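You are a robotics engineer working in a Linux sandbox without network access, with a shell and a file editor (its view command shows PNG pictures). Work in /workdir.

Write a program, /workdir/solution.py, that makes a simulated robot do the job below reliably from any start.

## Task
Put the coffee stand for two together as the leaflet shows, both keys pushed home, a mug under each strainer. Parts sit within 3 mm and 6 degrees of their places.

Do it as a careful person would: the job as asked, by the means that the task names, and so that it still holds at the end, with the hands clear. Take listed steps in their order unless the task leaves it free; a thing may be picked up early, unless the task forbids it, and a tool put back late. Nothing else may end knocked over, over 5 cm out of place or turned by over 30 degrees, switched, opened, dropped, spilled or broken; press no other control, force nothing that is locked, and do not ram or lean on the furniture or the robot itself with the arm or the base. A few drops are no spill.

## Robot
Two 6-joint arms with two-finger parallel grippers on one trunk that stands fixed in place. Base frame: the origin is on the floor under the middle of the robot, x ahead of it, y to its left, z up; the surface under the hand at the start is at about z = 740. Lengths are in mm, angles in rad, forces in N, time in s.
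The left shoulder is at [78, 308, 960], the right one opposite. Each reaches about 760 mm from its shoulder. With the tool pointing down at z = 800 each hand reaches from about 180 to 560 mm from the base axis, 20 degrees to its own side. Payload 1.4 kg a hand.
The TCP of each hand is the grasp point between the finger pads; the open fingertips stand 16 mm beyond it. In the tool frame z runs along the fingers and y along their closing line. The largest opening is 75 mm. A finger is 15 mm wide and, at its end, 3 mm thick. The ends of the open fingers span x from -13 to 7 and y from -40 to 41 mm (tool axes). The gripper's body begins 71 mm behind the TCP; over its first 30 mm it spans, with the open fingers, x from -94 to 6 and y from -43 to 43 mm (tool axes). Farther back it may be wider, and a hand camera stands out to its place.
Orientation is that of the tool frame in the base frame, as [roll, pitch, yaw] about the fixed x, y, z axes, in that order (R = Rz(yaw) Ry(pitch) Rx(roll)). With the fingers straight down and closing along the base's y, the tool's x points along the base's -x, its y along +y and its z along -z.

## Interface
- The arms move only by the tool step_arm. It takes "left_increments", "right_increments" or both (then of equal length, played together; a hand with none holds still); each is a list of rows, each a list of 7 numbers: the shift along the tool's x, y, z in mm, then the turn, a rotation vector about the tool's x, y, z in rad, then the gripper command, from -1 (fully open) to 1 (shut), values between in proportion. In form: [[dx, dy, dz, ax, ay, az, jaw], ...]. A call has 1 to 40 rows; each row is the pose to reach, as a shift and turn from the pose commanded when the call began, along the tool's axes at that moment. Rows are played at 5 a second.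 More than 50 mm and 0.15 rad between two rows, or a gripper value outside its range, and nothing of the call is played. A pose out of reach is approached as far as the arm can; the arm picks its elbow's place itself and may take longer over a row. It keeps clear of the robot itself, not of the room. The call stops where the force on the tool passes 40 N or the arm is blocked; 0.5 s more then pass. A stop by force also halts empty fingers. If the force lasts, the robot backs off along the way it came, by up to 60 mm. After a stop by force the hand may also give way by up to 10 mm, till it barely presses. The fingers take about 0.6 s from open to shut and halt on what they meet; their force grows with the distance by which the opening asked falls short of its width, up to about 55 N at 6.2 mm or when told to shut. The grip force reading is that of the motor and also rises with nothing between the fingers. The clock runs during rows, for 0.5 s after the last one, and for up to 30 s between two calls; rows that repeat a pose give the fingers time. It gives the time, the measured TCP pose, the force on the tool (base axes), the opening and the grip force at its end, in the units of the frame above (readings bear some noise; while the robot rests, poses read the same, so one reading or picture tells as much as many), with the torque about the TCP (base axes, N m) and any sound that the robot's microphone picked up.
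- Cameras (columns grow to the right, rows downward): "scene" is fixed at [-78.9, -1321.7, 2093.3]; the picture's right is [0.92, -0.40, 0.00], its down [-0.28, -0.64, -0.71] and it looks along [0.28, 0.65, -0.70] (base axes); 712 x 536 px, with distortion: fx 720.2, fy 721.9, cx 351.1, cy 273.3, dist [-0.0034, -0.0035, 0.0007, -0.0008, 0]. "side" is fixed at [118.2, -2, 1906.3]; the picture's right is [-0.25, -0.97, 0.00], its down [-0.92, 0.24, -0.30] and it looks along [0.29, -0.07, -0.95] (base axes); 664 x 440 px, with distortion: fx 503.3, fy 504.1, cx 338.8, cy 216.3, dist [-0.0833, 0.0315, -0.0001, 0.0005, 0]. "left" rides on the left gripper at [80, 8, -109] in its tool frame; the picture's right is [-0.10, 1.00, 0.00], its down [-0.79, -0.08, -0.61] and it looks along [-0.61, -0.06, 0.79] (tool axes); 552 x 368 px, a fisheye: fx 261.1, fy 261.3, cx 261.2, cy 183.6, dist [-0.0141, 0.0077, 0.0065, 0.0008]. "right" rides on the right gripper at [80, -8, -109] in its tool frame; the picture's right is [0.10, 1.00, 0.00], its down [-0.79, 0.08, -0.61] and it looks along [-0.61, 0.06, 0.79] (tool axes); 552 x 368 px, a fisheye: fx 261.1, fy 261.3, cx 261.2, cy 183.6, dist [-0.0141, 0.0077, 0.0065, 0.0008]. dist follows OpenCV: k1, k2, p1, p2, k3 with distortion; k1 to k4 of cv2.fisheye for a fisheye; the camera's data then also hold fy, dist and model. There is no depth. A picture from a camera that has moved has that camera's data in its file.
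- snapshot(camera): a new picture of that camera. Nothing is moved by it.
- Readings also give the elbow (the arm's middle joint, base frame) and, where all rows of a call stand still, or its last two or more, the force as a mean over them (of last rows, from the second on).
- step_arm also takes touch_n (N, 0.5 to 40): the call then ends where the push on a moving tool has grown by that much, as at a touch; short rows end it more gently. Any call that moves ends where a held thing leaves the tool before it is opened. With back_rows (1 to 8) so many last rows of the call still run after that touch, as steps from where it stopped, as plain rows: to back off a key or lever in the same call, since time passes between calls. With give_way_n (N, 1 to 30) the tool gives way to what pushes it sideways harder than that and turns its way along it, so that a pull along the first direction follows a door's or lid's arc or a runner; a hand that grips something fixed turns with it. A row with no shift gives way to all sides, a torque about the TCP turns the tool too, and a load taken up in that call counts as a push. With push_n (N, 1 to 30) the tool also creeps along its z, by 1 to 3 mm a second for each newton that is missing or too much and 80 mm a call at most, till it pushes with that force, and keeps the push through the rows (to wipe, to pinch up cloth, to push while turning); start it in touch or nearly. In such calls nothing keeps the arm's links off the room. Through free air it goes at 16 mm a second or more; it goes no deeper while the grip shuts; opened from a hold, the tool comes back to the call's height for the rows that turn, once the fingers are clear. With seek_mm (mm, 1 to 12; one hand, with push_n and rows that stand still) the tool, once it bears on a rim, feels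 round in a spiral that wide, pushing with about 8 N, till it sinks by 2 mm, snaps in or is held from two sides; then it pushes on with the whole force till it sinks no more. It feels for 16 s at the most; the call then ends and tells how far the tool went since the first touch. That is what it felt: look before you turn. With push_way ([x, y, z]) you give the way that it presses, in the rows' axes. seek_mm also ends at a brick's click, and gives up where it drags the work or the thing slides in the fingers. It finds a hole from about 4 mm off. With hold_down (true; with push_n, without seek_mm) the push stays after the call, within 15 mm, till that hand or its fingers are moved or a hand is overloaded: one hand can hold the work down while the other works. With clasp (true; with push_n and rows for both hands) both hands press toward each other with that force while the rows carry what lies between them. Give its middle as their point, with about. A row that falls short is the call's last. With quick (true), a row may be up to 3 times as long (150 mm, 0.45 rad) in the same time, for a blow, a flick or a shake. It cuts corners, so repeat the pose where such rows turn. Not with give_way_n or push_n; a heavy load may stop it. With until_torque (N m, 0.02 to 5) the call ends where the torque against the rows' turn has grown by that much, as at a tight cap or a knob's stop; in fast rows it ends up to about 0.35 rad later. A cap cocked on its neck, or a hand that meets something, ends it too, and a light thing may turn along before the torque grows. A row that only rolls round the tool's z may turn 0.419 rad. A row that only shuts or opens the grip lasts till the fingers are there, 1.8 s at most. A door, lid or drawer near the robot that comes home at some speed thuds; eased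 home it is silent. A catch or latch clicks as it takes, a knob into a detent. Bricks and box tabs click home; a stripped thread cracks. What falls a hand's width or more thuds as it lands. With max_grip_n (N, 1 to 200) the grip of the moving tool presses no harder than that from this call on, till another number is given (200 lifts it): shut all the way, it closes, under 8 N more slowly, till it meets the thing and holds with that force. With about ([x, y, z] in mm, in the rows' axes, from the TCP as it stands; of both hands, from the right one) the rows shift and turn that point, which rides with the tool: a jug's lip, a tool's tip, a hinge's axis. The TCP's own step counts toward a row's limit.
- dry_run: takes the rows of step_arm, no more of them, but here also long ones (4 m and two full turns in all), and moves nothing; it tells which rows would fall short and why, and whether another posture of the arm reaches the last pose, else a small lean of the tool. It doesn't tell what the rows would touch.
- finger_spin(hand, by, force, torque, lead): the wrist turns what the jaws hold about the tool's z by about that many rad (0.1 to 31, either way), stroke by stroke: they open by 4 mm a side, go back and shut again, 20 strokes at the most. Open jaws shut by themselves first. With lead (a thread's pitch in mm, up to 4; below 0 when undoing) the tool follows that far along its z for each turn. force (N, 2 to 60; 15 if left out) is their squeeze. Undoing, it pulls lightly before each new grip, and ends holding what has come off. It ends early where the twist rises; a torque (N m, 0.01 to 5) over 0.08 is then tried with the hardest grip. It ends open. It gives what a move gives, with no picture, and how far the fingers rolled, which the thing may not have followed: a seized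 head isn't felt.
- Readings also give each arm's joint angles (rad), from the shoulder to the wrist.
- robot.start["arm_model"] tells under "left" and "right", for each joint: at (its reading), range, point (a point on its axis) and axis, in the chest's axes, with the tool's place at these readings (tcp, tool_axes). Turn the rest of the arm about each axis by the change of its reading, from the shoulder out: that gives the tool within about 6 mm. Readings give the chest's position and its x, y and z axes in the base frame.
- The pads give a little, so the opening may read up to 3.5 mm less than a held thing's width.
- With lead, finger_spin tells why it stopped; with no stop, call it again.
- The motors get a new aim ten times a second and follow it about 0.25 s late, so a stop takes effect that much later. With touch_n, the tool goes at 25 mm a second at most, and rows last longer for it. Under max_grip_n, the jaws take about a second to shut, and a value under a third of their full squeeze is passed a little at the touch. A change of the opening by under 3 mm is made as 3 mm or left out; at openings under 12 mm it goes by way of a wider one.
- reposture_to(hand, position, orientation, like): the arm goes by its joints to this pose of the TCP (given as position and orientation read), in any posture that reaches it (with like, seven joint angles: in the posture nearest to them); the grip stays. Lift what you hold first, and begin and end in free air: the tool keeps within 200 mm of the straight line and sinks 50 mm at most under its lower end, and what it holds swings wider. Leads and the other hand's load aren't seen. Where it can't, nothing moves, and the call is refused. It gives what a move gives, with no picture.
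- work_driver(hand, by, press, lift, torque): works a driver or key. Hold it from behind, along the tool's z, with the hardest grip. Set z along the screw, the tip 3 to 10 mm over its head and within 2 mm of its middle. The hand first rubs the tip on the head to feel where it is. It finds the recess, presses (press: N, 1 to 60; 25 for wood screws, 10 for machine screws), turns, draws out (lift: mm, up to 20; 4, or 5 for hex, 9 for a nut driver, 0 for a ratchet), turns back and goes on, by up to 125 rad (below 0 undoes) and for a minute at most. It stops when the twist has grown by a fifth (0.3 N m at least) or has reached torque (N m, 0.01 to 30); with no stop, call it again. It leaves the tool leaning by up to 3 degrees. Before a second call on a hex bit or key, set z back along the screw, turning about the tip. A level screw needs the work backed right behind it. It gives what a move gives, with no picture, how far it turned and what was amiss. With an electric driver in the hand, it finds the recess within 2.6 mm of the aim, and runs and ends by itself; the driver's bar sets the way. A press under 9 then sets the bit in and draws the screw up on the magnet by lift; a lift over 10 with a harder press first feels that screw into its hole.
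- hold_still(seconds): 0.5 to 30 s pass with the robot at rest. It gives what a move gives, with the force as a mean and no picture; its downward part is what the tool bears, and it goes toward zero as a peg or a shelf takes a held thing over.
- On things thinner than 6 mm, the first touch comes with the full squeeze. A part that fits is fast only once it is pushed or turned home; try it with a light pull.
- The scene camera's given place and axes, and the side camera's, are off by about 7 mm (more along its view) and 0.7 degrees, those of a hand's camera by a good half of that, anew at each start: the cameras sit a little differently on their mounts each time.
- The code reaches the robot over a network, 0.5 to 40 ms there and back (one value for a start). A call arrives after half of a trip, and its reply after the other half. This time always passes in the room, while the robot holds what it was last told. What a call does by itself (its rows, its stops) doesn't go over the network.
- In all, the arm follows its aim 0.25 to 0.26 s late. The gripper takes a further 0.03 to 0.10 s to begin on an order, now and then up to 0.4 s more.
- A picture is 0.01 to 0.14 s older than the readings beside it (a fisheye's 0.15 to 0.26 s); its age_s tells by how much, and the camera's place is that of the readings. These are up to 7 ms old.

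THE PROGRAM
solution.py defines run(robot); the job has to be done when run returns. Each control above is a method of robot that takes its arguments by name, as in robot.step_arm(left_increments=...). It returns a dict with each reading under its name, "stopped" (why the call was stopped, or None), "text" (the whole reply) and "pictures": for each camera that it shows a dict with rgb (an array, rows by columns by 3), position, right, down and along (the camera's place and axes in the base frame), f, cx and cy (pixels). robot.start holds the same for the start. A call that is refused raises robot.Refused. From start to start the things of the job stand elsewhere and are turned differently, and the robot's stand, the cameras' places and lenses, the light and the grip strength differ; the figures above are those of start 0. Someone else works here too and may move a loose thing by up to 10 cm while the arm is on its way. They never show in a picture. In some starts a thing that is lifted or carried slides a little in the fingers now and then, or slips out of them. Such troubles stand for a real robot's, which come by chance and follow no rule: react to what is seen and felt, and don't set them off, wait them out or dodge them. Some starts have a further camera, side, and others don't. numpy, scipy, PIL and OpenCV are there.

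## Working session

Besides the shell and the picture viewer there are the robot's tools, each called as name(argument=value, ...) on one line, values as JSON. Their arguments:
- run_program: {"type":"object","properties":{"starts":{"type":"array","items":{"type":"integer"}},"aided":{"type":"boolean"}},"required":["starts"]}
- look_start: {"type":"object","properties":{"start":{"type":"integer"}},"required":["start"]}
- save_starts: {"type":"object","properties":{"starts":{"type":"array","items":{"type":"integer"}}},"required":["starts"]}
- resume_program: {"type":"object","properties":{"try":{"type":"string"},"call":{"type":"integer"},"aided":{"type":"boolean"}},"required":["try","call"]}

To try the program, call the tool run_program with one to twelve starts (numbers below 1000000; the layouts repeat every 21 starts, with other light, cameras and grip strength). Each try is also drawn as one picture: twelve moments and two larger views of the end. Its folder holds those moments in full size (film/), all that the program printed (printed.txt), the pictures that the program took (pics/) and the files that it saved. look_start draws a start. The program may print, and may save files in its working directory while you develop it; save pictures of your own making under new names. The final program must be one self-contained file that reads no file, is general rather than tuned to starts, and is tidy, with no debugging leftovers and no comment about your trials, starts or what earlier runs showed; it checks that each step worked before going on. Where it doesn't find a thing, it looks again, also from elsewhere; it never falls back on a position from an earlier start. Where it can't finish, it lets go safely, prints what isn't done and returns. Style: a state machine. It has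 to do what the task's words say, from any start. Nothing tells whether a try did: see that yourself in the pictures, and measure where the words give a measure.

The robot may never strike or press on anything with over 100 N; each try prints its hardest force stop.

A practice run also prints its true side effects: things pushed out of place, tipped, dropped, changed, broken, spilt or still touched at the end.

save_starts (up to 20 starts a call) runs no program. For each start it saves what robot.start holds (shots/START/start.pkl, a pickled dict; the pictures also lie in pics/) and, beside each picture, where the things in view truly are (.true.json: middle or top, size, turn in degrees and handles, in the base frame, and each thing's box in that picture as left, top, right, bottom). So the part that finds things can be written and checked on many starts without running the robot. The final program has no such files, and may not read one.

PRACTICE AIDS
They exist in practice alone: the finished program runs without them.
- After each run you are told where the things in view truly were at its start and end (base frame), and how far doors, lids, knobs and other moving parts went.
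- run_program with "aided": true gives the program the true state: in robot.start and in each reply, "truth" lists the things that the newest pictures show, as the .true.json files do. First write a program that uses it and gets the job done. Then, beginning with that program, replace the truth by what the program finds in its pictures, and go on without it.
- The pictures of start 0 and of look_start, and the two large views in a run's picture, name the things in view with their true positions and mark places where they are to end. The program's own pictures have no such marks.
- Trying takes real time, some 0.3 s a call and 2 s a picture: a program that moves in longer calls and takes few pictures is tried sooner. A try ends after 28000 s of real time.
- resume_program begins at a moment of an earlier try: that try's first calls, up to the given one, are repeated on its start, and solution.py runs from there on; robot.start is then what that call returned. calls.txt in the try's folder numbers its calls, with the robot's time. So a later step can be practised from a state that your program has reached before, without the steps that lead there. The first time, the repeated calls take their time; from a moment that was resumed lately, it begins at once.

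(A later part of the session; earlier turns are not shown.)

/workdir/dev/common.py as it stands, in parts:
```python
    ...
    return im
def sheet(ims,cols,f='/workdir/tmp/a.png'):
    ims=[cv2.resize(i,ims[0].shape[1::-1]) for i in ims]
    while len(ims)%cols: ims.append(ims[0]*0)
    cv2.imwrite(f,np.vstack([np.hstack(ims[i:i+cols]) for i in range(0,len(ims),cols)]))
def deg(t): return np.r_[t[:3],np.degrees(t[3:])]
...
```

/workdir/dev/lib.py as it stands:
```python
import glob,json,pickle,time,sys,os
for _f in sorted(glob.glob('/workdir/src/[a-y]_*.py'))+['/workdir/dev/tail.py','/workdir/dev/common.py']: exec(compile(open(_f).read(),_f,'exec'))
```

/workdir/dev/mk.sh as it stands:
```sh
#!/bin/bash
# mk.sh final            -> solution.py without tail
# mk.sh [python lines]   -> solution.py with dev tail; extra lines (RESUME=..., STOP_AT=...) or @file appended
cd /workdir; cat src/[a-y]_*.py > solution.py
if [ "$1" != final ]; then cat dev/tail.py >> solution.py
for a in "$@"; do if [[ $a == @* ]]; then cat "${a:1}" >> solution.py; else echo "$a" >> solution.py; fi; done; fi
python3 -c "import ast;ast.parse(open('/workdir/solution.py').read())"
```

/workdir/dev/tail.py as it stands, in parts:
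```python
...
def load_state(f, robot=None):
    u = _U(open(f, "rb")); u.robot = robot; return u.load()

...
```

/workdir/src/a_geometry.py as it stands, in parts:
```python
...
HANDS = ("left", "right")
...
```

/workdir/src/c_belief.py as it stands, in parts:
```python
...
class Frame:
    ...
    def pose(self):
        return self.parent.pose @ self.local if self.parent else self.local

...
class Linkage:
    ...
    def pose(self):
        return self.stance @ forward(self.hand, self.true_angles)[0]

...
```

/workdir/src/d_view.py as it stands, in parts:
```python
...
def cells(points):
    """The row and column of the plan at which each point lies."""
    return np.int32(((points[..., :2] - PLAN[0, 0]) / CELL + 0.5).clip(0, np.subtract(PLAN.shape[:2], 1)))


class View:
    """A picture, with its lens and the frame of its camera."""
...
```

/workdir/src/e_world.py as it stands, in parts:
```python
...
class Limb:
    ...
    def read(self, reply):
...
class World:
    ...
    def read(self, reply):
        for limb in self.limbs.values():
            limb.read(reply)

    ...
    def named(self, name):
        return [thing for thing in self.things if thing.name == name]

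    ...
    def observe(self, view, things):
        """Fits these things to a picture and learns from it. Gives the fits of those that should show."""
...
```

```bash
cd /workdir
cat dev/t_plan.py; dev/mk.sh "STOP_AT=lambda m,s: s=='fetch'"
```

```text
exec(open('/workdir/dev/lib.py').read())
t0=time.time()
for k in KINDS.values(): print(k.name,len(k.grasps),'%.0fs'%(time.time()-t0),end='; ')
print()
def show(m,p): return f' {m.hand[0]}{m.grasp.widths:.0f}:{tooltxt(w,m.hand,p.pose@m.grasp.tools)}>{m.ending}:{tooltxt(w,m.hand,m.goal@m.grasp.tools)}({m.cost:.1f})'
for i in (map(int,sys.argv[1:]) if sys.argv[1:] else range(20)):
    w,B=true_world(i);t0=time.time();txt=''
    for name,seats in STEPS:
        seats=list(B@seats)
        if name=='post':
            p=w.named('board')[0];bs=B@dict(STEPS)['board']
            for n in range(3):
                now=Scene([t for t in w.present() if t is not p]);later=Scene([t for t in w.present() if t is not p and t.name!='post']);later.shapes+=[(POST,s) for s in seats]
                m=Planner(w,p,later).plan(bs,w.stops(p))
                if m and m.cost<6: break
                P=Planner(w,p,now);P.scene=later;m2=P.plan(bs,w.stops(p),True)
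                if not m2 or (m and m2.cost>m.cost): break
                txt+='\n   early:'+show(m2,p);p.put('loose',m2.goal,spread(.3,.1))
        txt+=f'\n   {name}:';t1=time.time()
        while seats:
            parts=[t for t in w.named(name) if t.status=='loose'];opts=[]
            def plan(p):
                sc=Scene([t for t in w.present() if t is not p]);P=Planner(w,p,sc);return P.plan(np.array(seats),w.stops(p)),P
            for p in sorted(parts,key=lambda p:min(length(p.pose[:3,3]-a) for a in WAIST.values())):
                m,P=plan(p)
                if m: break
            for n in range(5):
                if m is None: txt+=f' FAIL(take {P.taking.min():.1f})';break
                txt+=show(m,p)
                for l in w.limbs.values(): l.held=None
                if m.ending=='seat': break
                if m.ending=='stop': p.put('loose',m.goal,spread(.3,.1))
                else:
                    l=w.limbs[OTHER[m.hand]];l.held=p;l.grasp=m.taker;l.linkage.angles=l.linkage.reach(m.goal@m.taker.tools)[0];p.put('held',inverse(m.taker.tools),spread(.3,.1),l.linkage)
                m,P=plan(p)
            for l in w.limbs.values(): l.held=None
            j=0 if m is None else int(np.argmin([apart(s,m.goal)[0] for s in seats]))
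            p.put('fitted',seats.pop(j),spread(.3,.1));txt+=' |'
        txt+=' %.0fs'%(time.time()-t1)
    print(i,'%.0fs'%(time.time()-t0),txt,flush=True)
```

run_program(starts=[0,3,6,11], aided=true)

```text
start 0: the program ran to its end; ended at 76 s after 37 calls; force stops 0; side effects: none; picture: runs/013_start0/film.png
truly, at the start (base frame, mm): stand post middle [569.0, 175.0, 749.0], turned -179.0 degrees; wooden key middle [573.0, 452.0, 750.0], turned -133.0 degrees; drip dish middle [584.0, -582.0, 748.0], turned 156.0 degrees; blue enamel mug middle [433.0, -279.0, 771.0], turned 69.0 degrees; strainer cone middle [462.0, -499.0, 812.0], turned 0.0 degrees; stand post middle [580.0, 269.0, 749.0], turned 175.0 degrees; wooden key middle [410.0, 190.0, 750.0], turned 72.0 degrees; drip dish middle [322.0, 13.0, 748.0], turned -67.0 degrees; blue enamel mug middle [653.0, -272.0, 771.0], turned -68.0 degrees; strainer cone middle [558.0, -499.0, 812.0], turned 0.0 degrees; top board middle [650.0, -50.0, 759.0], turned -90.0 degrees; painted crest middle [580.0, 330.0, 776.0], turned 0.0 degrees
truly, at the end (base frame, mm): stand post middle [569.0, 175.0, 749.0], turned -179.0 degrees; wooden key middle [573.0, 452.0, 750.0], turned -133.0 degrees; drip dish middle [584.0, -582.0, 748.0], turned 156.0 degrees; blue enamel mug middle [433.0, -279.0, 771.0], turned 69.0 degrees; strainer cone middle [462.0, -499.0, 812.0], turned 0.0 degrees; stand post middle [580.0, 269.0, 749.0], turned 175.0 degrees; wooden key middle [410.0, 190.0, 750.0], turned 72.0 degrees; drip dish middle [322.0, 13.0, 748.0], turned -67.0 degrees; blue enamel mug middle [653.0, -272.0, 771.0], turned -68.0 degrees; strainer cone middle [558.0,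 -499.0, 812.0], turned 0.0 degrees; top board middle [650.0, -50.0, 759.0], turned -90.0 degrees; painted crest middle [580.0, 330.0, 776.0], turned 0.0 degrees

start 3: the program ran to its end; ended at 77 s after 40 calls; force stops 0; side effects: none; picture: runs/013_start3/film.png
truly, at the start (base frame, mm): stand post middle [557.0, 112.0, 749.0], turned 177.0 degrees; wooden key middle [385.0, 314.0, 750.0], turned 119.0 degrees; drip dish middle [701.0, -475.0, 748.0], turned -107.0 degrees; blue enamel mug middle [318.0, -225.0, 771.0], turned 85.0 degrees; strainer cone middle [462.0, -549.0, 812.0], turned 0.0 degrees; stand post middle [554.0, 192.0, 749.0], turned -178.0 degrees; wooden key middle [559.0, 373.0, 750.0], turned 67.0 degrees; drip dish middle [555.0, -390.0, 748.0], turned -44.0 degrees; blue enamel mug middle [701.0, -319.0, 771.0], turned 160.0 degrees; strainer cone middle [558.0, -549.0, 812.0], turned 0.0 degrees; top board middle [650.0, -100.0, 759.0], turned -90.0 degrees; painted crest middle [580.0, 280.0, 776.0], turned 0.0 degrees
truly, at the end (base frame, mm): stand post middle [557.0, 112.0, 749.0], turned 177.0 degrees; wooden key middle [385.0, 314.0, 750.0], turned 119.0 degrees; drip dish middle [701.0, -475.0, 748.0], turned -107.0 degrees; blue enamel mug middle [318.0, -225.0, 771.0], turned 85.0 degrees; strainer cone middle [462.0, -549.0, 812.0], turned 0.0 degrees; stand post middle [554.0, 192.0, 749.0], turned -178.0 degrees; wooden key middle [559.0, 373.0, 750.0], turned 67.0 degrees; drip dish middle [555.0, -390.0, 748.0], turned -44.0 degrees; blue enamel mug middle [701.0, -319.0, 771.0], turned 160.0 degrees; strainer cone middle [558.0, -549.0, 812.0], turned 0.0 degrees; top board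 middle [650.0, -100.0, 759.0], turned -90.0 degrees; painted crest middle [580.0, 280.0, 776.0], turned 0.0 degrees

start 6: the program ran to its end; ended at 100 s after 46 calls; force stops 0; side effects: none; picture: runs/013_start6/film.png
truly, at the start (base frame, mm): stand post middle [295.0, 674.0, 749.0], turned -138.0 degrees; wooden key middle [102.0, 855.0, 750.0], turned 10.0 degrees; drip dish middle [303.0, 286.0, 748.0], turned 50.0 degrees; blue enamel mug middle [495.0, 169.0, 771.0], turned 39.0 degrees; strainer cone middle [680.0, 115.0, 812.0], turned 45.0 degrees; stand post middle [184.0, 697.0, 749.0], turned -140.0 degrees; wooden key middle [210.0, 383.0, 750.0], turned 158.0 degrees; drip dish middle [596.0, 325.0, 748.0], turned -85.0 degrees; blue enamel mug middle [722.0, 394.0, 771.0], turned 91.0 degrees; strainer cone middle [747.0, 183.0, 812.0], turned 45.0 degrees; top board middle [495.0, 566.0, 759.0], turned -45.0 degrees; painted crest middle [177.0, 785.0, 776.0], turned 45.0 degrees; stand base middle [385.0, 456.0, 756.0], turned -45.0 degrees
truly, at the end (base frame, mm): stand post middle [295.0, 674.0, 749.0], turned -138.0 degrees; wooden key middle [102.0, 855.0, 750.0], turned 10.0 degrees; drip dish middle [303.0, 286.0, 748.0], turned 50.0 degrees; blue enamel mug middle [495.0, 169.0, 771.0], turned 39.0 degrees; strainer cone middle [680.0, 115.0, 812.0], turned 45.0 degrees; stand post middle [184.0, 697.0, 749.0], turned -140.0 degrees; wooden key middle [210.0, 383.0, 750.0], turned 158.0 degrees; drip dish middle [596.0, 325.0, 748.0], turned -85.0 degrees; blue enamel mug middle [722.0, 394.0, 771.0], turned 91.0 degrees; strainer cone middle [747.0, 183.0, 812.0], turned 45.0 degrees; top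 board middle [495.0, 566.0, 759.0], turned -45.0 degrees; painted crest middle [177.0, 785.0, 776.0], turned 45.0 degrees; stand base middle [385.0, 456.0, 756.0], turned -45.0 degrees

start 11: the program ran to its end; ended at 226 s after 117 calls; force stops 0; side effects: none; picture: runs/013_start11/film.png
truly, at the start (base frame, mm): stand post middle [553.0, -103.0, 749.0], turned 138.0 degrees; wooden key middle [760.0, -332.0, 750.0], turned -50.0 degrees; drip dish middle [343.0, -150.0, 748.0], turned 43.0 degrees; blue enamel mug middle [336.0, -661.0, 771.0], turned 52.0 degrees; strainer cone middle [80.0, -573.0, 812.0], turned -45.0 degrees; stand post middle [652.0, -69.0, 749.0], turned 127.0 degrees; wooden key middle [492.0, 124.0, 750.0], turned -50.0 degrees; drip dish middle [202.0, -174.0, 748.0], turned -32.0 degrees; blue enamel mug middle [202.0, -487.0, 771.0], turned -161.0 degrees; strainer cone middle [148.0, -641.0, 812.0], turned -45.0 degrees; top board middle [512.0, -420.0, 759.0], turned -139.0 degrees; painted crest middle [750.0, -71.0, 776.0], turned -45.0 degrees; stand base middle [421.0, -279.0, 756.0], turned -135.0 degrees
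truly, at the end (base frame, mm): stand post middle [553.0, -103.0, 749.0], turned 138.0 degrees; wooden key middle [760.0, -332.0, 750.0], turned -50.0 degrees; drip dish middle [343.0, -150.0, 748.0], turned 43.0 degrees; blue enamel mug middle [336.0, -661.0, 771.0], turned 52.0 degrees; strainer cone middle [80.0, -573.0, 812.0], turned -45.0 degrees; stand post middle [652.0, -69.0, 749.0], turned 127.0 degrees; wooden key middle [492.0, 124.0, 750.0], turned -50.0 degrees; drip dish middle [202.0, -174.0, 748.0], turned -32.0 degrees; blue enamel mug middle [202.0, -487.0, 771.0], turned -161.0 degrees; strainer cone middle [148.0, -641.0, 812.0], turned -45.0 degrees; top board middle [512.0, -420.0, 759.0], turned -139.0 degrees; painted crest middle [750.0, -71.0, 776.0], turned -45.0 degrees; leaflet middle [664.0, -612.0, 873.0], turned -143.0 degrees; stand base middle [421.0, -279.0, 756.0], turned -135.0 degrees
Not done: dish, dish, mug, mug, post, post, board, key, key, crest, strainer, strainer
```

```bash
cd /workdir; for d in runs/01[3-6]*; do echo == $d; ls -l --time-style=full-iso $d/ck/0000_survey.pkl $d/log.txt | awk '{print $7}'; grep -v "truth\|^  #" $d/log.txt | cut -c1-250; done
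```

```text
== runs/013_start0
21:34:13.985703140
21:36:04.156680333
STATE #0 t=0 real=0 survey 
LOOK #3 side 21.7s  | base:missing>loose leaflet:missing>loose board:missing>loose post:missing>loose post:missing>loose mug:missing>loose mug:missing>loose crest:missing>loose dish:missing>loose dish:missing>loose key:missing>loose key:missing>loose
LOOK #4 scene 8.5s boa:0.72/245 lea:0.88/232 bas:0.70/183 pos:0.80/98 pos:0.71/99 str:0.73/94 str:0.80/92 mug:0.63/75 mug:0.73/73 dis:0.78/68 cre:0.74/38 key:0.78/22 key:0.88/16 | leaflet~4
LOOK #7 left 4.9s bas:0.69/196 pos:0.69/147 fin:0.56/174 fin:0.86/143 dis:0.58/104 pos:0.51/110 lea:0.66/65 cre:0.68/57 key:0.82/47 boa:0.00/3 key:0.83/30 | 
LOOK #10 left 3.2s boa:0.64/296 bas:0.74/273 fin:0.70/142 fin:0.76/136 pos:0.70/99 pos:0.76/74 cre:0.76/55 lea:0.79/54 key:0.82/46 key:0.85/25 | 
LOOK #14 right 2.6s bas:0.67/263 fin:0.72/113 fin:0.75/127 mug:0.62/125 dis:0.73/98 boa:0.42/94 mug:0.76/53 str:0.71/46 str:0.70/40 lea:0.24/12 | 
LOOK #17 right 3.0s boa:0.62/347 bas:0.74/272 fin:0.74/134 fin:0.78/121 mug:0.61/124 lea:0.53/106 str:0.82/56 mug:0.60/45 | 
STATE #18 t=42 real=64 locate 
LOOK #21 right 3.3s boa:0.68/576 lea:0.62/171 pos:0.66/134 bas:0.83/136 pos:0.72/130 mug:0.62/88 cre:0.80/62 | 
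LOOK #24 left 2.6s boa:0.71/223 bas:0.66/200 pos:0.67/175 pos:0.80/183 lea:0.68/173 cre:0.76/102 key:0.75/57 mug:0.64/54 mug:0.79/52 dis:0.82/36 str:0.55/32 str:0.68/32 dis:0.75/21 | 
LOOK #27 left 3.1s bas:0.56/315 boa:0.76/242 dis:0.75/154 mug:0.75/114 pos:0.78/108 pos:0.66/74 str:0.69/70 cre:0.72/51 key:0.76/50 str:0.67/40 dis:0.91/28 key:0.84/25 lea:0.62/24 | 
LOOK #30 right 3.0s str:0.70/235 str:0.70/192 dis:0.66/119 mug:0.72/52 lea:0.71/36 | 
LOOK #33 left 2.4s pos:0.69/95 key:0.74/58 cre:0.74/49 | 
STATE #33 t=67 real=96 choose 
LOOK #37 side 1.5s boa:0.66/313 bas:0.81/245 lea:0.92/200 pos:0.71/124 pos:0.64/114 str:0.85/73 str:0.83/72 mug:0.75/71 mug:0.66/63 dis:0.86/53 cre:0.83/29 dis:0.74/33 key:0.82/30 key:0.79/23 | 
PLAN dish 6.1s right w70 tcp[-2.9  1.7 24.6] z[ 0.15 -0.09 -0.98] > seat [56.  0. 30.] cost 2.1
STATE #37 t=76 real=110 fetch dish
END real=110
== runs/013_start11
21:34:13.988676307
21:38:52.041410426
STATE #0 t=0 real=0 survey 
LOOK #3 side 21.0s  | base:missing>loose leaflet:missing>loose board:missing>loose post:missing>loose post:missing>loose mug:missing>loose mug:missing>loose crest:missing>loose dish:missing>loose dish:missing>loose key:missing>loose key:missing>loose
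LOOK #4 scene 10.6s boa:0.73/259 lea:0.78/239 bas:0.73/202 pos:0.73/132 pos:0.83/122 mug:0.78/62 dis:0.78/59 mug:0.73/59 dis:0.73/57 cre:0.78/50 key:0.42/11 key:0.57/14 | leaflet~6 board~7 key~844 key~4
LOOK #7 left 5.5s fin:0.72/136 fin:0.67/129 dis:0.72/83 bas:0.72/85 pos:0.66/77 dis:0.52/34 key:0.83/42 cre:0.76/40 pos:0.84/20 | 
LOOK #10 left 3.9s bas:0.64/189 fin:0.69/135 fin:0.78/131 boa:0.71/115 pos:0.63/99 dis:0.72/97 pos:0.78/68 key:0.78/44 lea:0.86/30 dis:0.70/18 | leaflet~4
LOOK #14 right 2.8s boa:0.73/350 bas:0.72/329 fin:0.74/124 fin:0.66/136 pos:0.70/119 dis:0.66/109 lea:0.82/103 mug:0.60/73 pos:0.63/51 key:0.80/36 dis:0.70/32 | 
LOOK #17 right 4.6s boa:0.71/466 bas:0.83/285 lea:0.73/138 fin:0.72/149 fin:0.68/146 mug:0.66/118 mug:0.63/80 pos:0.69/59 key:0.53/34 | 
STATE #18 t=48 real=75 locate 
LOOK #22 right 2.8s pos:0.52/176 pos:0.63/163 cre:0.72/74 bas:0.54/60 | 
LOOK #26 right 4.1s boa:0.72/321 mug:0.73/179 lea:0.76/169 bas:0.58/87 pos:0.62/46 cre:0.71/31 pos:0.58/27 | 
LOOK #29 right 4.8s boa:0.68/328 lea:0.60/209 mug:0.75/177 key:0.12/63 mug:0.72/57 bas:0.72/50 | key:loose>missing strainer:missing>loose
LOOK #33 right 3.0s pos:0.59/200 pos:0.51/160 cre:0.74/103 key:0.72/41 | 
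LOOK #36 left 3.7s pos:0.69/180 key:0.76/64 cre:0.79/60 pos:0.65/59 | key:missing>loose
LOOK #39 left 3.4s  | 
LOOK #43 left 2.9s cre:0.78/50 key:0.40/43 pos:0.70/24 key:0.80/18 | key:loose>missing
LOOK #47 right 3.6s str:0.76/237 lea:0.54/173 mug:0.74/145 boa:0.77/16 | 
LOOK #50 right 3.7s mug:0.74/92 lea:0.76/75 boa:0.76/52 | 
LOOK #54 right 3.4s bas:0.69/312 dis:0.60/120 dis:0.72/101 pos:0.67/99 pos:0.64/90 cre:0.76/46 key:0.68/19 | 
LOOK #57 left 3.2s boa:0.73/99 pos:0.73/92 pos:0.75/89 lea:0.71/84 bas:0.75/53 cre:0.64/30 | key:missing>loose
LOOK #61 right 2.5s boa:0.68/461 lea:0.66/198 key:0.73/45 | 
LOOK #64 right 2.8s lea:0.64/222 | 
LOOK #67 right 2.6s lea:0.59/268 | 
LOOK #70 right 2.9s lea:0.62/227 mug:0.77/165 boa:0.74/80 | 
LOOK #73 left 2.7s bas:0.60/208 pos:0.70/135 pos:0.62/129 dis:0.79/99 mug:0.87/68 lea:0.76/60 str:0.58/52 dis:0.83/47 cre:0.67/45 boa:0.77/42 mug:0.85/32 key:0.88/14 | 
LOOK #76 right 3.0s  | 
LOOK #79 left 2.6s bas:0.65/180 pos:0.70/150 dis:0.75/112 pos:0.72/98 boa:0.80/73 lea:0.89/57 key:0.77/53 key:0.85/21 | 
LOOK #82 left 2.9s bas:0.63/194 pos:0.77/180 pos:0.67/171 lea:0.84/85 dis:0.80/71 cre:0.79/63 mug:0.83/51 str:0.58/41 dis:0.86/29 key:0.76/23 key:0.92/18 | 
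LOOK #85 right 2.4s str:0.77/206 mug:0.75/145 lea:0.48/131 mug:0.92/49 boa:0.78/14 | 
LOOK #88 right 2.9s lea:0.66/259 mug:0.71/135 boa:0.75/30 key:0.86/13 | 
LOOK #91 right 2.7s bas:0.67/317 boa:0.68/168 mug:0.70/132 pos:0.66/117 str:0.76/117 pos:0.71/113 dis:0.73/91 dis:0.52/87 mug:0.65/48 cre:0.72/45 | 
LOOK #94 left 2.9s pos:0.69/63 lea:0.81/59 dis:0.79/49 key:0.83/47 pos:0.81/49 cre:0.76/44 dis:0.77/44 mug:0.84/37 bas:0.79/37 key:0.77/18 str:0.68/19 | 
LOOK #97 right 2.6s mug:0.81/100 | 
LOOK #101 right 2.9s boa:0.68/490 bas:0.69/389 pos:0.68/115 lea:0.72/107 dis:0.65/106 dis:0.69/94 pos:0.71/79 cre:0.74/42 key:0.83/17 | 
LOOK #104 right 2.3s pos:0.64/274 cre:0.72/91 pos:0.62/69 key:0.75/15 | 
LOOK #108 left 2.6s  | 
LOOK #111 right 2.4s pos:0.67/263 pos:0.66/217 bas:0.83/130 dis:0.54/74 key:0.73/46 cre:0.65/42 key:0.74/40 | 
LOOK #114 right 2.5s boa:0.67/432 pos:0.70/162 lea:0.78/143 bas:0.78/136 pos:0.68/133 cre:0.67/64 key:0.77/46 | 
LOOK #117 right 2.7s boa:0.72/306 bas:0.65/300 mug:0.72/207 lea:0.62/178 pos:0.73/86 pos:0.72/76 dis:0.70/38 cre:0.74/35 | 
STATE #117 t=226 real=278 give_up 
END real=278
== runs/013_start3
21:34:14.698076277
21:36:08.742686090
STATE #0 t=0 real=0 survey 
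LOOK #3 side 21.7s  | base:missing>loose leaflet:missing>loose board:missing>loose post:missing>loose post:missing>loose mug:missing>loose mug:missing>loose crest:missing>loose dish:missing>loose dish:missing>loose key:missing>loose strainer:missing>
LOOK #4 scene 9.3s boa:0.75/275 lea:0.89/232 bas:0.79/190 pos:0.75/104 pos:0.76/100 str:0.76/95 str:0.82/96 mug:0.76/74 dis:0.75/64 dis:0.72/65 cre:0.79/40 key:0.85/24 | key:missing>loose
LOOK #7 left 4.2s bas:0.64/196 fin:0.62/141 fin:0.67/121 pos:0.69/108 lea:0.71/80 cre:0.69/53 key:0.75/46 pos:0.59/52 boa:0.53/75 mug:0.63/70 | 
LOOK #10 left 3.3s boa:0.54/278 bas:0.65/248 fin:0.70/132 fin:0.70/124 pos:0.67/120 lea:0.73/87 pos:0.71/77 key:0.74/50 cre:0.65/47 key:0.18/27 | 
LOOK #14 right 2.9s bas:0.76/276 mug:0.76/143 fin:0.37/142 fin:0.30/156 boa:0.57/170 mug:0.68/66 dis:0.78/81 dis:0.80/62 pos:0.51/30 key:0.80/28 key:0.31/20 | 
LOOK #17 right 2.5s boa:0.71/369 bas:0.77/316 fin:0.21/115 fin:0.25/126 mug:0.79/110 lea:0.68/98 dis:0.73/73 | 
STATE #18 t=42 real=65 locate 
LOOK #21 right 3.3s boa:0.72/445 lea:0.77/187 mug:0.72/181 pos:0.83/52 bas:0.77/58 pos:0.78/47 dis:0.74/56 cre:0.67/25 | 
LOOK #25 left 2.9s pos:0.67/228 lea:0.68/200 pos:0.64/192 boa:0.63/157 bas:0.49/110 cre:0.74/94 mug:0.76/71 key:0.63/38 mug:0.54/36 | 
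LOOK #28 right 3.0s boa:0.71/387 bas:0.68/217 str:0.76/200 dis:0.68/147 mug:0.70/132 lea:0.80/111 dis:0.71/84 str:0.78/78 pos:0.80/50 pos:0.80/35 | 
LOOK #31 left 3.4s boa:0.64/86 pos:0.81/73 key:0.16/70 lea:0.73/70 pos:0.61/52 cre:0.74/49 key:0.77/36 | key~438
LOOK #34 left 2.3s lea:0.76/185 pos:0.50/109 cre:0.90/61 key:0.66/60 pos:0.55/52 | 
LOOK #37 right 2.5s str:0.67/244 bas:0.61/234 boa:0.74/213 str:0.71/160 mug:0.70/89 lea:0.76/70 pos:0.68/62 mug:0.84/40 dis:0.52/43 pos:0.79/42 cre:0.80/32 key:0.78/17 | 
STATE #37 t=70 real=101 choose 
LOOK #40 side 1.7s boa:0.71/256 lea:0.89/205 bas:0.81/204 pos:0.61/102 pos:0.64/100 str:0.84/69 str:0.83/68 mug:0.74/60 dis:0.69/54 dis:0.78/53 mug:0.79/48 cre:0.81/22 key:0.81/24 key:0.79/15 | 
PLAN dish 6.2s right w70 tcp[-0.  -4.3 24.2] z[ 0.    0.26 -0.97] > seat [56.  0. 30.] cost 2.2
STATE #40 t=77 real=114 fetch dish
END real=114
== runs/013_start6
21:34:14.279013472
21:36:31.192681322
STATE #0 t=0 real=0 survey 
LOOK #3 side 20.7s  | base:missing>loose leaflet:missing>loose board:missing>loose post:missing>loose mug:missing>loose dish:missing>loose dish:missing>loose key:missing>loose strainer:missing>loose strainer:missing>loose
LOOK #4 scene 9.9s boa:0.73/344 lea:0.85/314 bas:0.73/289 str:0.81/133 str:0.81/130 pos:0.70/129 mug:0.80/84 dis:0.77/83 dis:0.73/78 key:0.77/34 | leaflet~5 board~9 post:missing>loose mug:missing>loose crest:missing>loose key:missing>loose
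LOOK #7 left 3.6s bas:0.74/410 boa:0.67/340 pos:0.57/171 pos:0.65/156 fin:0.62/157 fin:0.77/149 mug:0.69/115 dis:0.70/81 lea:0.65/92 str:0.76/87 str:0.77/81 cre:0.72/65 dis:0.69/52 mug:0.00/0 | 
LOOK #10 left 3.0s boa:0.71/233 bas:0.75/184 fin:0.58/134 fin:0.85/128 mug:0.73/117 dis:0.77/105 mug:0.77/101 dis:0.67/91 lea:0.78/18 | 
LOOK #15 right 3.0s fin:0.79/131 fin:0.45/132 str:0.76/62 str:0.41/69 dis:0.73/42 | 
LOOK #18 right 2.4s fin:0.78/132 bas:0.68/128 fin:0.79/131 boa:0.74/98 dis:0.74/85 mug:0.72/80 mug:0.85/64 dis:0.82/58 lea:0.61/50 str:0.66/63 | 
STATE #19 t=47 real=68 locate 
LOOK #22 left 3.2s mug:0.74/186 str:0.78/139 lea:0.67/133 str:0.80/108 | 
LOOK #25 left 3.0s mug:0.71/184 str:0.86/161 dis:0.76/116 str:0.86/39 | 
LOOK #29 left 4.2s pos:0.73/108 cre:0.72/97 key:0.33/35 | 
LOOK #33 left 2.8s mug:0.65/173 dis:0.65/148 mug:0.71/133 str:0.55/94 boa:0.66/84 lea:0.65/83 str:0.64/69 | 
LOOK #37 left 3.1s bas:0.63/379 boa:0.78/318 pos:0.66/136 lea:0.75/136 pos:0.67/74 key:0.72/68 cre:0.70/50 key:0.41/23 | 
LOOK #40 left 3.0s boa:0.73/200 pos:0.65/192 pos:0.76/180 cre:0.70/95 lea:0.62/66 key:0.42/67 bas:0.65/24 | key~9
LOOK #44 left 2.7s key:0.72/71 pos:0.58/28 | 
STATE #44 t=96 real=124 choose 
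LOOK #46 side 1.9s boa:0.67/279 lea:0.85/223 bas:0.71/212 pos:0.58/105 str:0.83/71 str:0.85/69 mug:0.73/62 dis:0.68/50 pos:0.68/46 dis:0.79/46 mug:0.75/42 key:0.75/24 cre:0.77/13 | 
PLAN dish 7.4s left w70 tcp[-0.4 -1.4 25. ] z[ 0.  0. -1.] > seat [-56.   0.  30.] cost 2.0
STATE #46 t=100 real=137 fetch dish
END real=137
```

```bash
cd /workdir; cat > dev/sh.py <<'E'
import cv2,numpy as np,sys
# sh.py cols scale run:n ...   -> tmp/a.png
cols,sc=int(sys.argv[1]),float(sys.argv[2]);ims=[]
import glob
for a in sys.argv[3:]:
    r,ns=a.split(':');r=r.split('_');d=glob.glob(f'/workdir/runs/{int(r[0]):03d}_start{r[1] if len(r)>1 else "*"}')[0]
    for n in ns.split(','):
        im=cv2.resize(cv2.imread(f'{d}/ov/{int(n):04d}.jpg'),(1104,736));cv2.putText(im,f'{"_".join(r)}:{n}',(8,26),0,.9,(255,255,255),2);ims.append(im)
while len(ims)%cols: ims.append(ims[0]*0)
cv2.imwrite('/workdir/tmp/a.png',cv2.resize(np.vstack([np.hstack(ims[i:i+cols]) for i in range(0,len(ims),cols)]),None,fx=sc,fy=sc,interpolation=cv2.INTER_AREA))
E
python3 dev/sh.py 2 0.8 13_11:47,4 13_3:17 9:172
```

```text
(no output)
```

View /workdir/tmp/a.png

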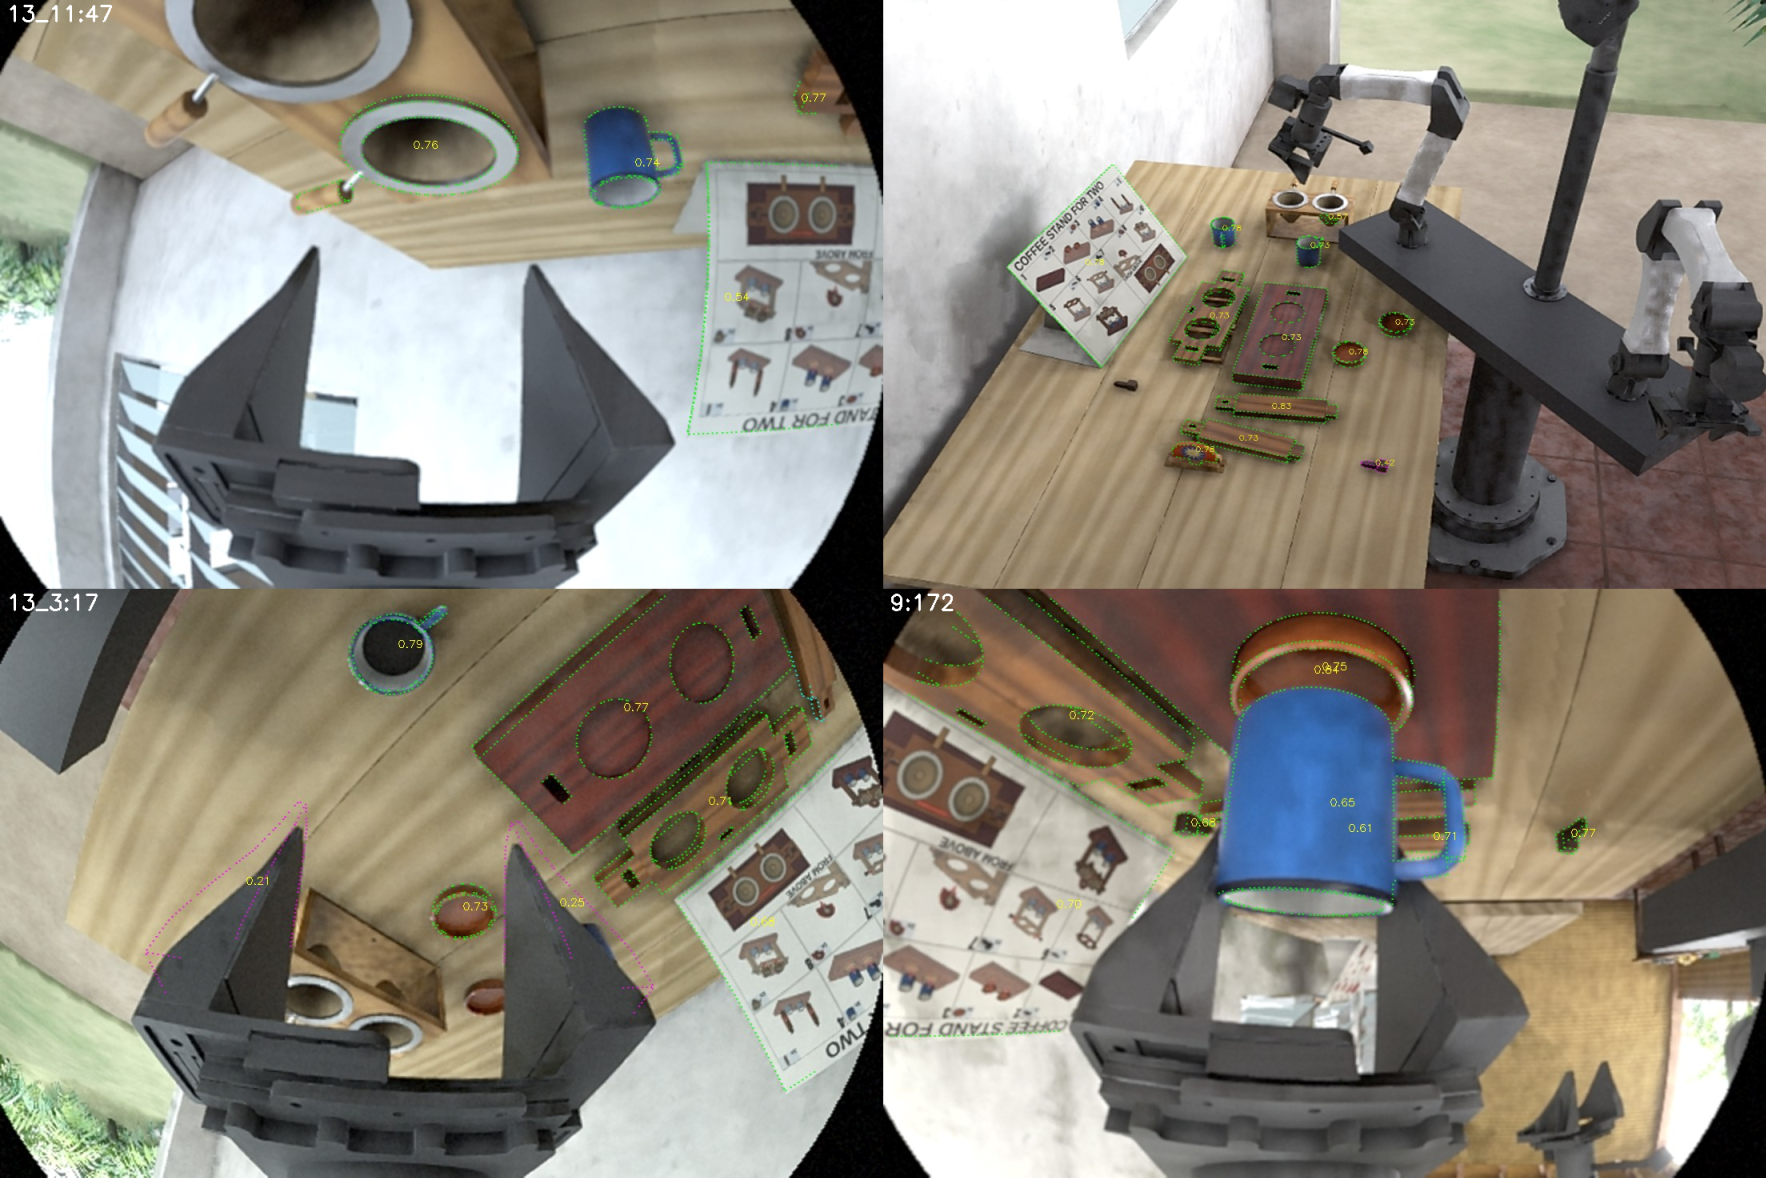

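```bash
cd /workdir; cat >> dev/common.py <<'E'
def calls(f):
    f=open(f,'rb')
    while True:
        try: yield pickle.load(f)
        except EOFError: return
def rundir(a):
    r=str(a).split('_');return glob.glob(f'/workdir/runs/{int(r[0]):03d}_start{r[1] if len(r)>1 else "*"}')[0]
def at_look(run,n):
    d=rundir(run);m,cam=load_state(f'{d}/ck/look{n:04d}.pkl');pic=pickle.load(open(f'{d}/ck/pic{n:04d}.pkl','rb'))
    for k,name,a,r in calls(d+'/calls.pkl'):
        if k==n-1 and cam in HANDS: m.world.read(r)
    return m,View(pic,m.world.cameras[cam]),cam
E
cat > tmp/f1.py <<'E'
exec(open('/workdir/dev/lib.py').read())
for run,n in (('13_3',14),('13_3',7),('13_0',7),('13_0',14),('13_6',7),('13_6',15),('13_11',7),('13_11',14),('8',7),('8',14)):
  for k in range(2):
    m,v,cam=at_look(run,n);w=m.world;l=w.limbs[cam]
    f=w.observe(v,l.fingers);print(run,cam,[round(x.quality,2) for x in f.values()],deg(w.belief.mean[l.camera.slots]))
last={}
for k,name,a,r in calls(rundir(12)+'/calls.pkl'):
    for t in r.get('truth',[]) or []: last[t['name'],tuple(np.round(np.array(t['centre'])/20))]=t
for t in last.values(): print({k:v for k,v in t.items() if k!='box'})
m,v,cam=at_look('13_11',47);w=m.world
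print([(t.name,t.status,t.pose[:3,3]) for t in w.named('strainer')]);print(w.table[tuple(cells(np.array([[95,-557.],[163,-625]])).T)])
E
OMP_NUM_THREADS=1 python3 tmp/f1.py 2>&1 | cut -c1-260
```

```text
13_3 right [np.float64(0.71), np.float64(0.75)] [ 4.54 -0.69  0.32  0.1   0.29  0.14]
13_3 right [np.float64(0.72), np.float64(0.74)] [ 4.65 -0.65  0.16  0.1   0.25  0.16]
13_3 left [np.float64(0.65), np.float64(0.77)] [-1.26 -1.46  0.03 -0.01 -0.14  0.13]
13_3 left [np.float64(0.65), np.float64(0.77)] [-1.31 -1.46  0.04 -0.   -0.13  0.12]
13_0 left [np.float64(0.66), np.float64(0.86)] [ 6.82  1.76  7.37 -0.09  0.64 -0.12]
13_0 left [np.float64(0.71), np.float64(0.84)] [ 6.89  2.01  6.9  -0.09  0.67 -0.  ]
13_0 right [np.float64(0.66), np.float64(0.73)] [-0.15 -1.38 -1.61  0.22  0.09  0.15]
13_0 right [np.float64(0.64), np.float64(0.74)] [-0.06 -1.59 -1.36  0.18  0.09  0.2 ]
13_6 left [np.float64(0.63), np.float64(0.8)] [-2.34  0.   -0.75  0.   -0.2  -0.09]
13_6 left [np.float64(0.63), np.float64(0.8)] [-2.5  -0.02 -0.57  0.01 -0.15 -0.11]
13_6 right [np.float64(0.75), np.float64(0.44)] [-1.22 -0.94  2.6  -0.13  0.22 -0.03]
13_6 right [np.float64(0.75), np.float64(0.43)] [-1.18 -0.9   2.52 -0.11  0.21 -0.02]
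13_11 left [np.float64(0.73), np.float64(0.66)] [-5.12 -2.03 -0.31  0.15 -0.24  0.07]
13_11 left [np.float64(0.72), np.float64(0.67)] [-5.03 -2.11 -0.2   0.13 -0.28  0.04]
13_11 right [np.float64(0.69), np.float64(0.7)] [-2.29 -2.73  1.48  0.05  0.01 -0.08]
13_11 right [np.float64(0.69), np.float64(0.7)] [-2.36 -2.74  1.53  0.05  0.03 -0.09]
8 left [np.float64(0.64), np.float64(0.8)] [-1.31 -1.22  3.03 -0.03  0.06 -0.04]
8 left [np.float64(0.61), np.float64(0.8)] [-1.42 -1.41  3.31 -0.07  0.08 -0.12]
8 right [np.float64(0.62), np.float64(0.69)] [-3.28  1.04  2.57 -0.23  0.03  0.25]
8 right [np.float64(0.62), np.float64(0.69)] [-3.25  1.08  2.53 -0.22  0.02  0.26]
{'name': 'stand post', 'centre': [444.0, 125.0, 891.0], 'size': [18.0, 50.0, 234.0], 'yaw': -89.0, 'tilt': 0, 'foot_top_z': [773.0, 1008.0]}
{'name': 'wooden key', 'centre': [279.0, 328.0, 763.0], 'size': [48.0, 18.0, 20.0], 'yaw': -104.0, 'tilt': 0, 'foot_top_z': [753.0, 774.0]}
{'name': 'drip dish', 'centre': [446.0, 57.0, 776.0], 'size': [70.0, 70.0, 16.0], 'yaw': -101.0, 'tilt': 1, 'foot_top_z': [768.0, 785.0]}
{'name': 'blue enamel mug', 'centre': [436.0, -53.0, 803.0], 'size': [78.0, 56.0, 62.0], 'yaw': -178.0, 'tilt': 1, 'foot_top_z': [772.0, 835.0]}
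{'name': 'strainer cone', 'centre': [412.0, -449.0, 812.0], 'size': [84.0, 128.0, 90.0], 'yaw': 0.0, 'tilt': 0, 'foot_top_z': [767.0, 857.0]}
{'name': 'stand post', 'centre': [407.0, -229.0, 749.0], 'size': [18.0, 50.0, 234.0], 'yaw': 172.0, 'tilt': 90, 'foot_top_z': [740.0, 758.0]}
{'name': 'wooden key', 'centre': [649.0, 254.0, 750.0], 'size': [48.0, 18.0, 20.0], 'yaw': 96.0, 'tilt': 0, 'foot_top_z': [740.0, 760.0]}
{'name': 'drip dish', 'centre': [446.0, -55.0, 776.0], 'size': [70.0, 70.0, 16.0], 'yaw': -16.0, 'tilt': 1, 'foot_top_z': [768.0, 785.0]}
{'name': 'blue enamel mug', 'centre': [437.0, 56.0, 803.0], 'size': [78.0, 56.0, 62.0], 'yaw': -170.0, 'tilt': 1, 'foot_top_z': [772.0, 835.0]}
{'name': 'strainer cone', 'centre': [508.0, -449.0, 812.0], 'size': [84.0, 128.0, 90.0], 'yaw': 0.0, 'tilt': 0, 'foot_top_z': [767.0, 857.0]}
{'name': 'top board', 'centre': [591.0, 4.0, 764.0], 'size': [316.0, 110.0, 14.0], 'yaw': -90.0, 'tilt': 3, 'foot_top_z': [751.0, 778.0]}
{'name': 'painted crest', 'centre': [530.0, 380.0, 776.0], 'size': [80.0, 8.0, 64.0], 'yaw': 0.0, 'tilt': 0, 'foot_top_z': [744.0, 808.0]}
{'name': 'stand base', 'centre': [445.0, 0.0, 756.0], 'size': [310.0, 140.0, 33.0], 'yaw': -90.0, 'tilt': 0, 'foot_top_z': [740.0, 773.0]}
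{'name': 'leaflet', 'centre': [806.0, 110.0, 873.0], 'size': [420.0, 193.0, 265.0], 'yaw': -99.0, 'tilt': 0, 'foot_top_z': [740.0, 1005.0]}
{'name': 'stand post', 'centre': [445.0, 120.0, 870.0], 'size': [18.0, 50.0, 234.0], 'yaw': -90.0, 'tilt': 2, 'foot_top_z': [753.0, 988.0]}
{'name': 'top board', 'centre': [444.0, 0.0, 991.0], 'size': [316.0, 110.0, 14.0], 'yaw': -90.0, 'tilt': 0, 'foot_top_z': [984.0, 999.0]}
{'name': 'top board', 'centre': [444.0, 0.0, 971.0], 'size': [316.0, 110.0, 14.0], 'yaw': -90.0, 'tilt': 0, 'foot_top_z': [963.0, 978.0]}
{'name': 'top board', 'centre': [445.0, -2.0, 950.0], 'size': [316.0, 110.0, 14.0], 'yaw': -90.0, 'tilt': 2, 'foot_top_z': [937.0, 964.0]}
{'name': 'top board', 'centre': [445.0, -7.0, 940.0], 'size': [316.0, 110.0, 14.0], 'yaw': -90.0, 'tilt': 7, 'foot_top_z': [914.0, 967.0]}
{'name': 'wooden key', 'centre': [280.0, 328.0, 771.0], 'size': [48.0, 18.0, 20.0], 'yaw': -104.0, 'tilt': 0, 'foot_top_z': [761.0, 781.0]}
{'name': 'wooden key', 'centre': [321.0, 257.0, 912.0], 'size': [48.0, 18.0, 20.0], 'yaw': 171.0, 'tilt': 19, 'foot_top_z': [894.0, 930.0]}
{'name': 'wooden key', 'centre': [244.0, -77.0, 772.0], 'size': [48.0, 18.0, 20.0], 'yaw': 95.0, 'tilt': 1, 'foot_top_z': [761.0, 782.0]}
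{'name': 'wooden key', 'centre': [246.0, -77.0, 760.0], 'size': [48.0, 18.0, 20.0], 'yaw': 95.0, 'tilt': 2, 'foot_top_z': [749.0, 770.0]}
{'name': 'wooden key', 'centre': [445.0, -177.0, 975.0], 'size': [48.0, 18.0, 20.0], 'yaw': 90.0, 'tilt': 5, 'foot_top_z': [963.0, 988.0]}
{'name': 'wooden key', 'centre': [445.0, -166.0, 974.0], 'size': [48.0, 18.0, 20.0], 'yaw': 90.0, 'tilt': 6, 'foot_top_z': [961.0, 986.0]}
[('strainer', 'loose', array([ 165.22, -621.77,  766.24])), ('strainer', 'missing', array([0., 0., 0.]))]
[1 1]
```

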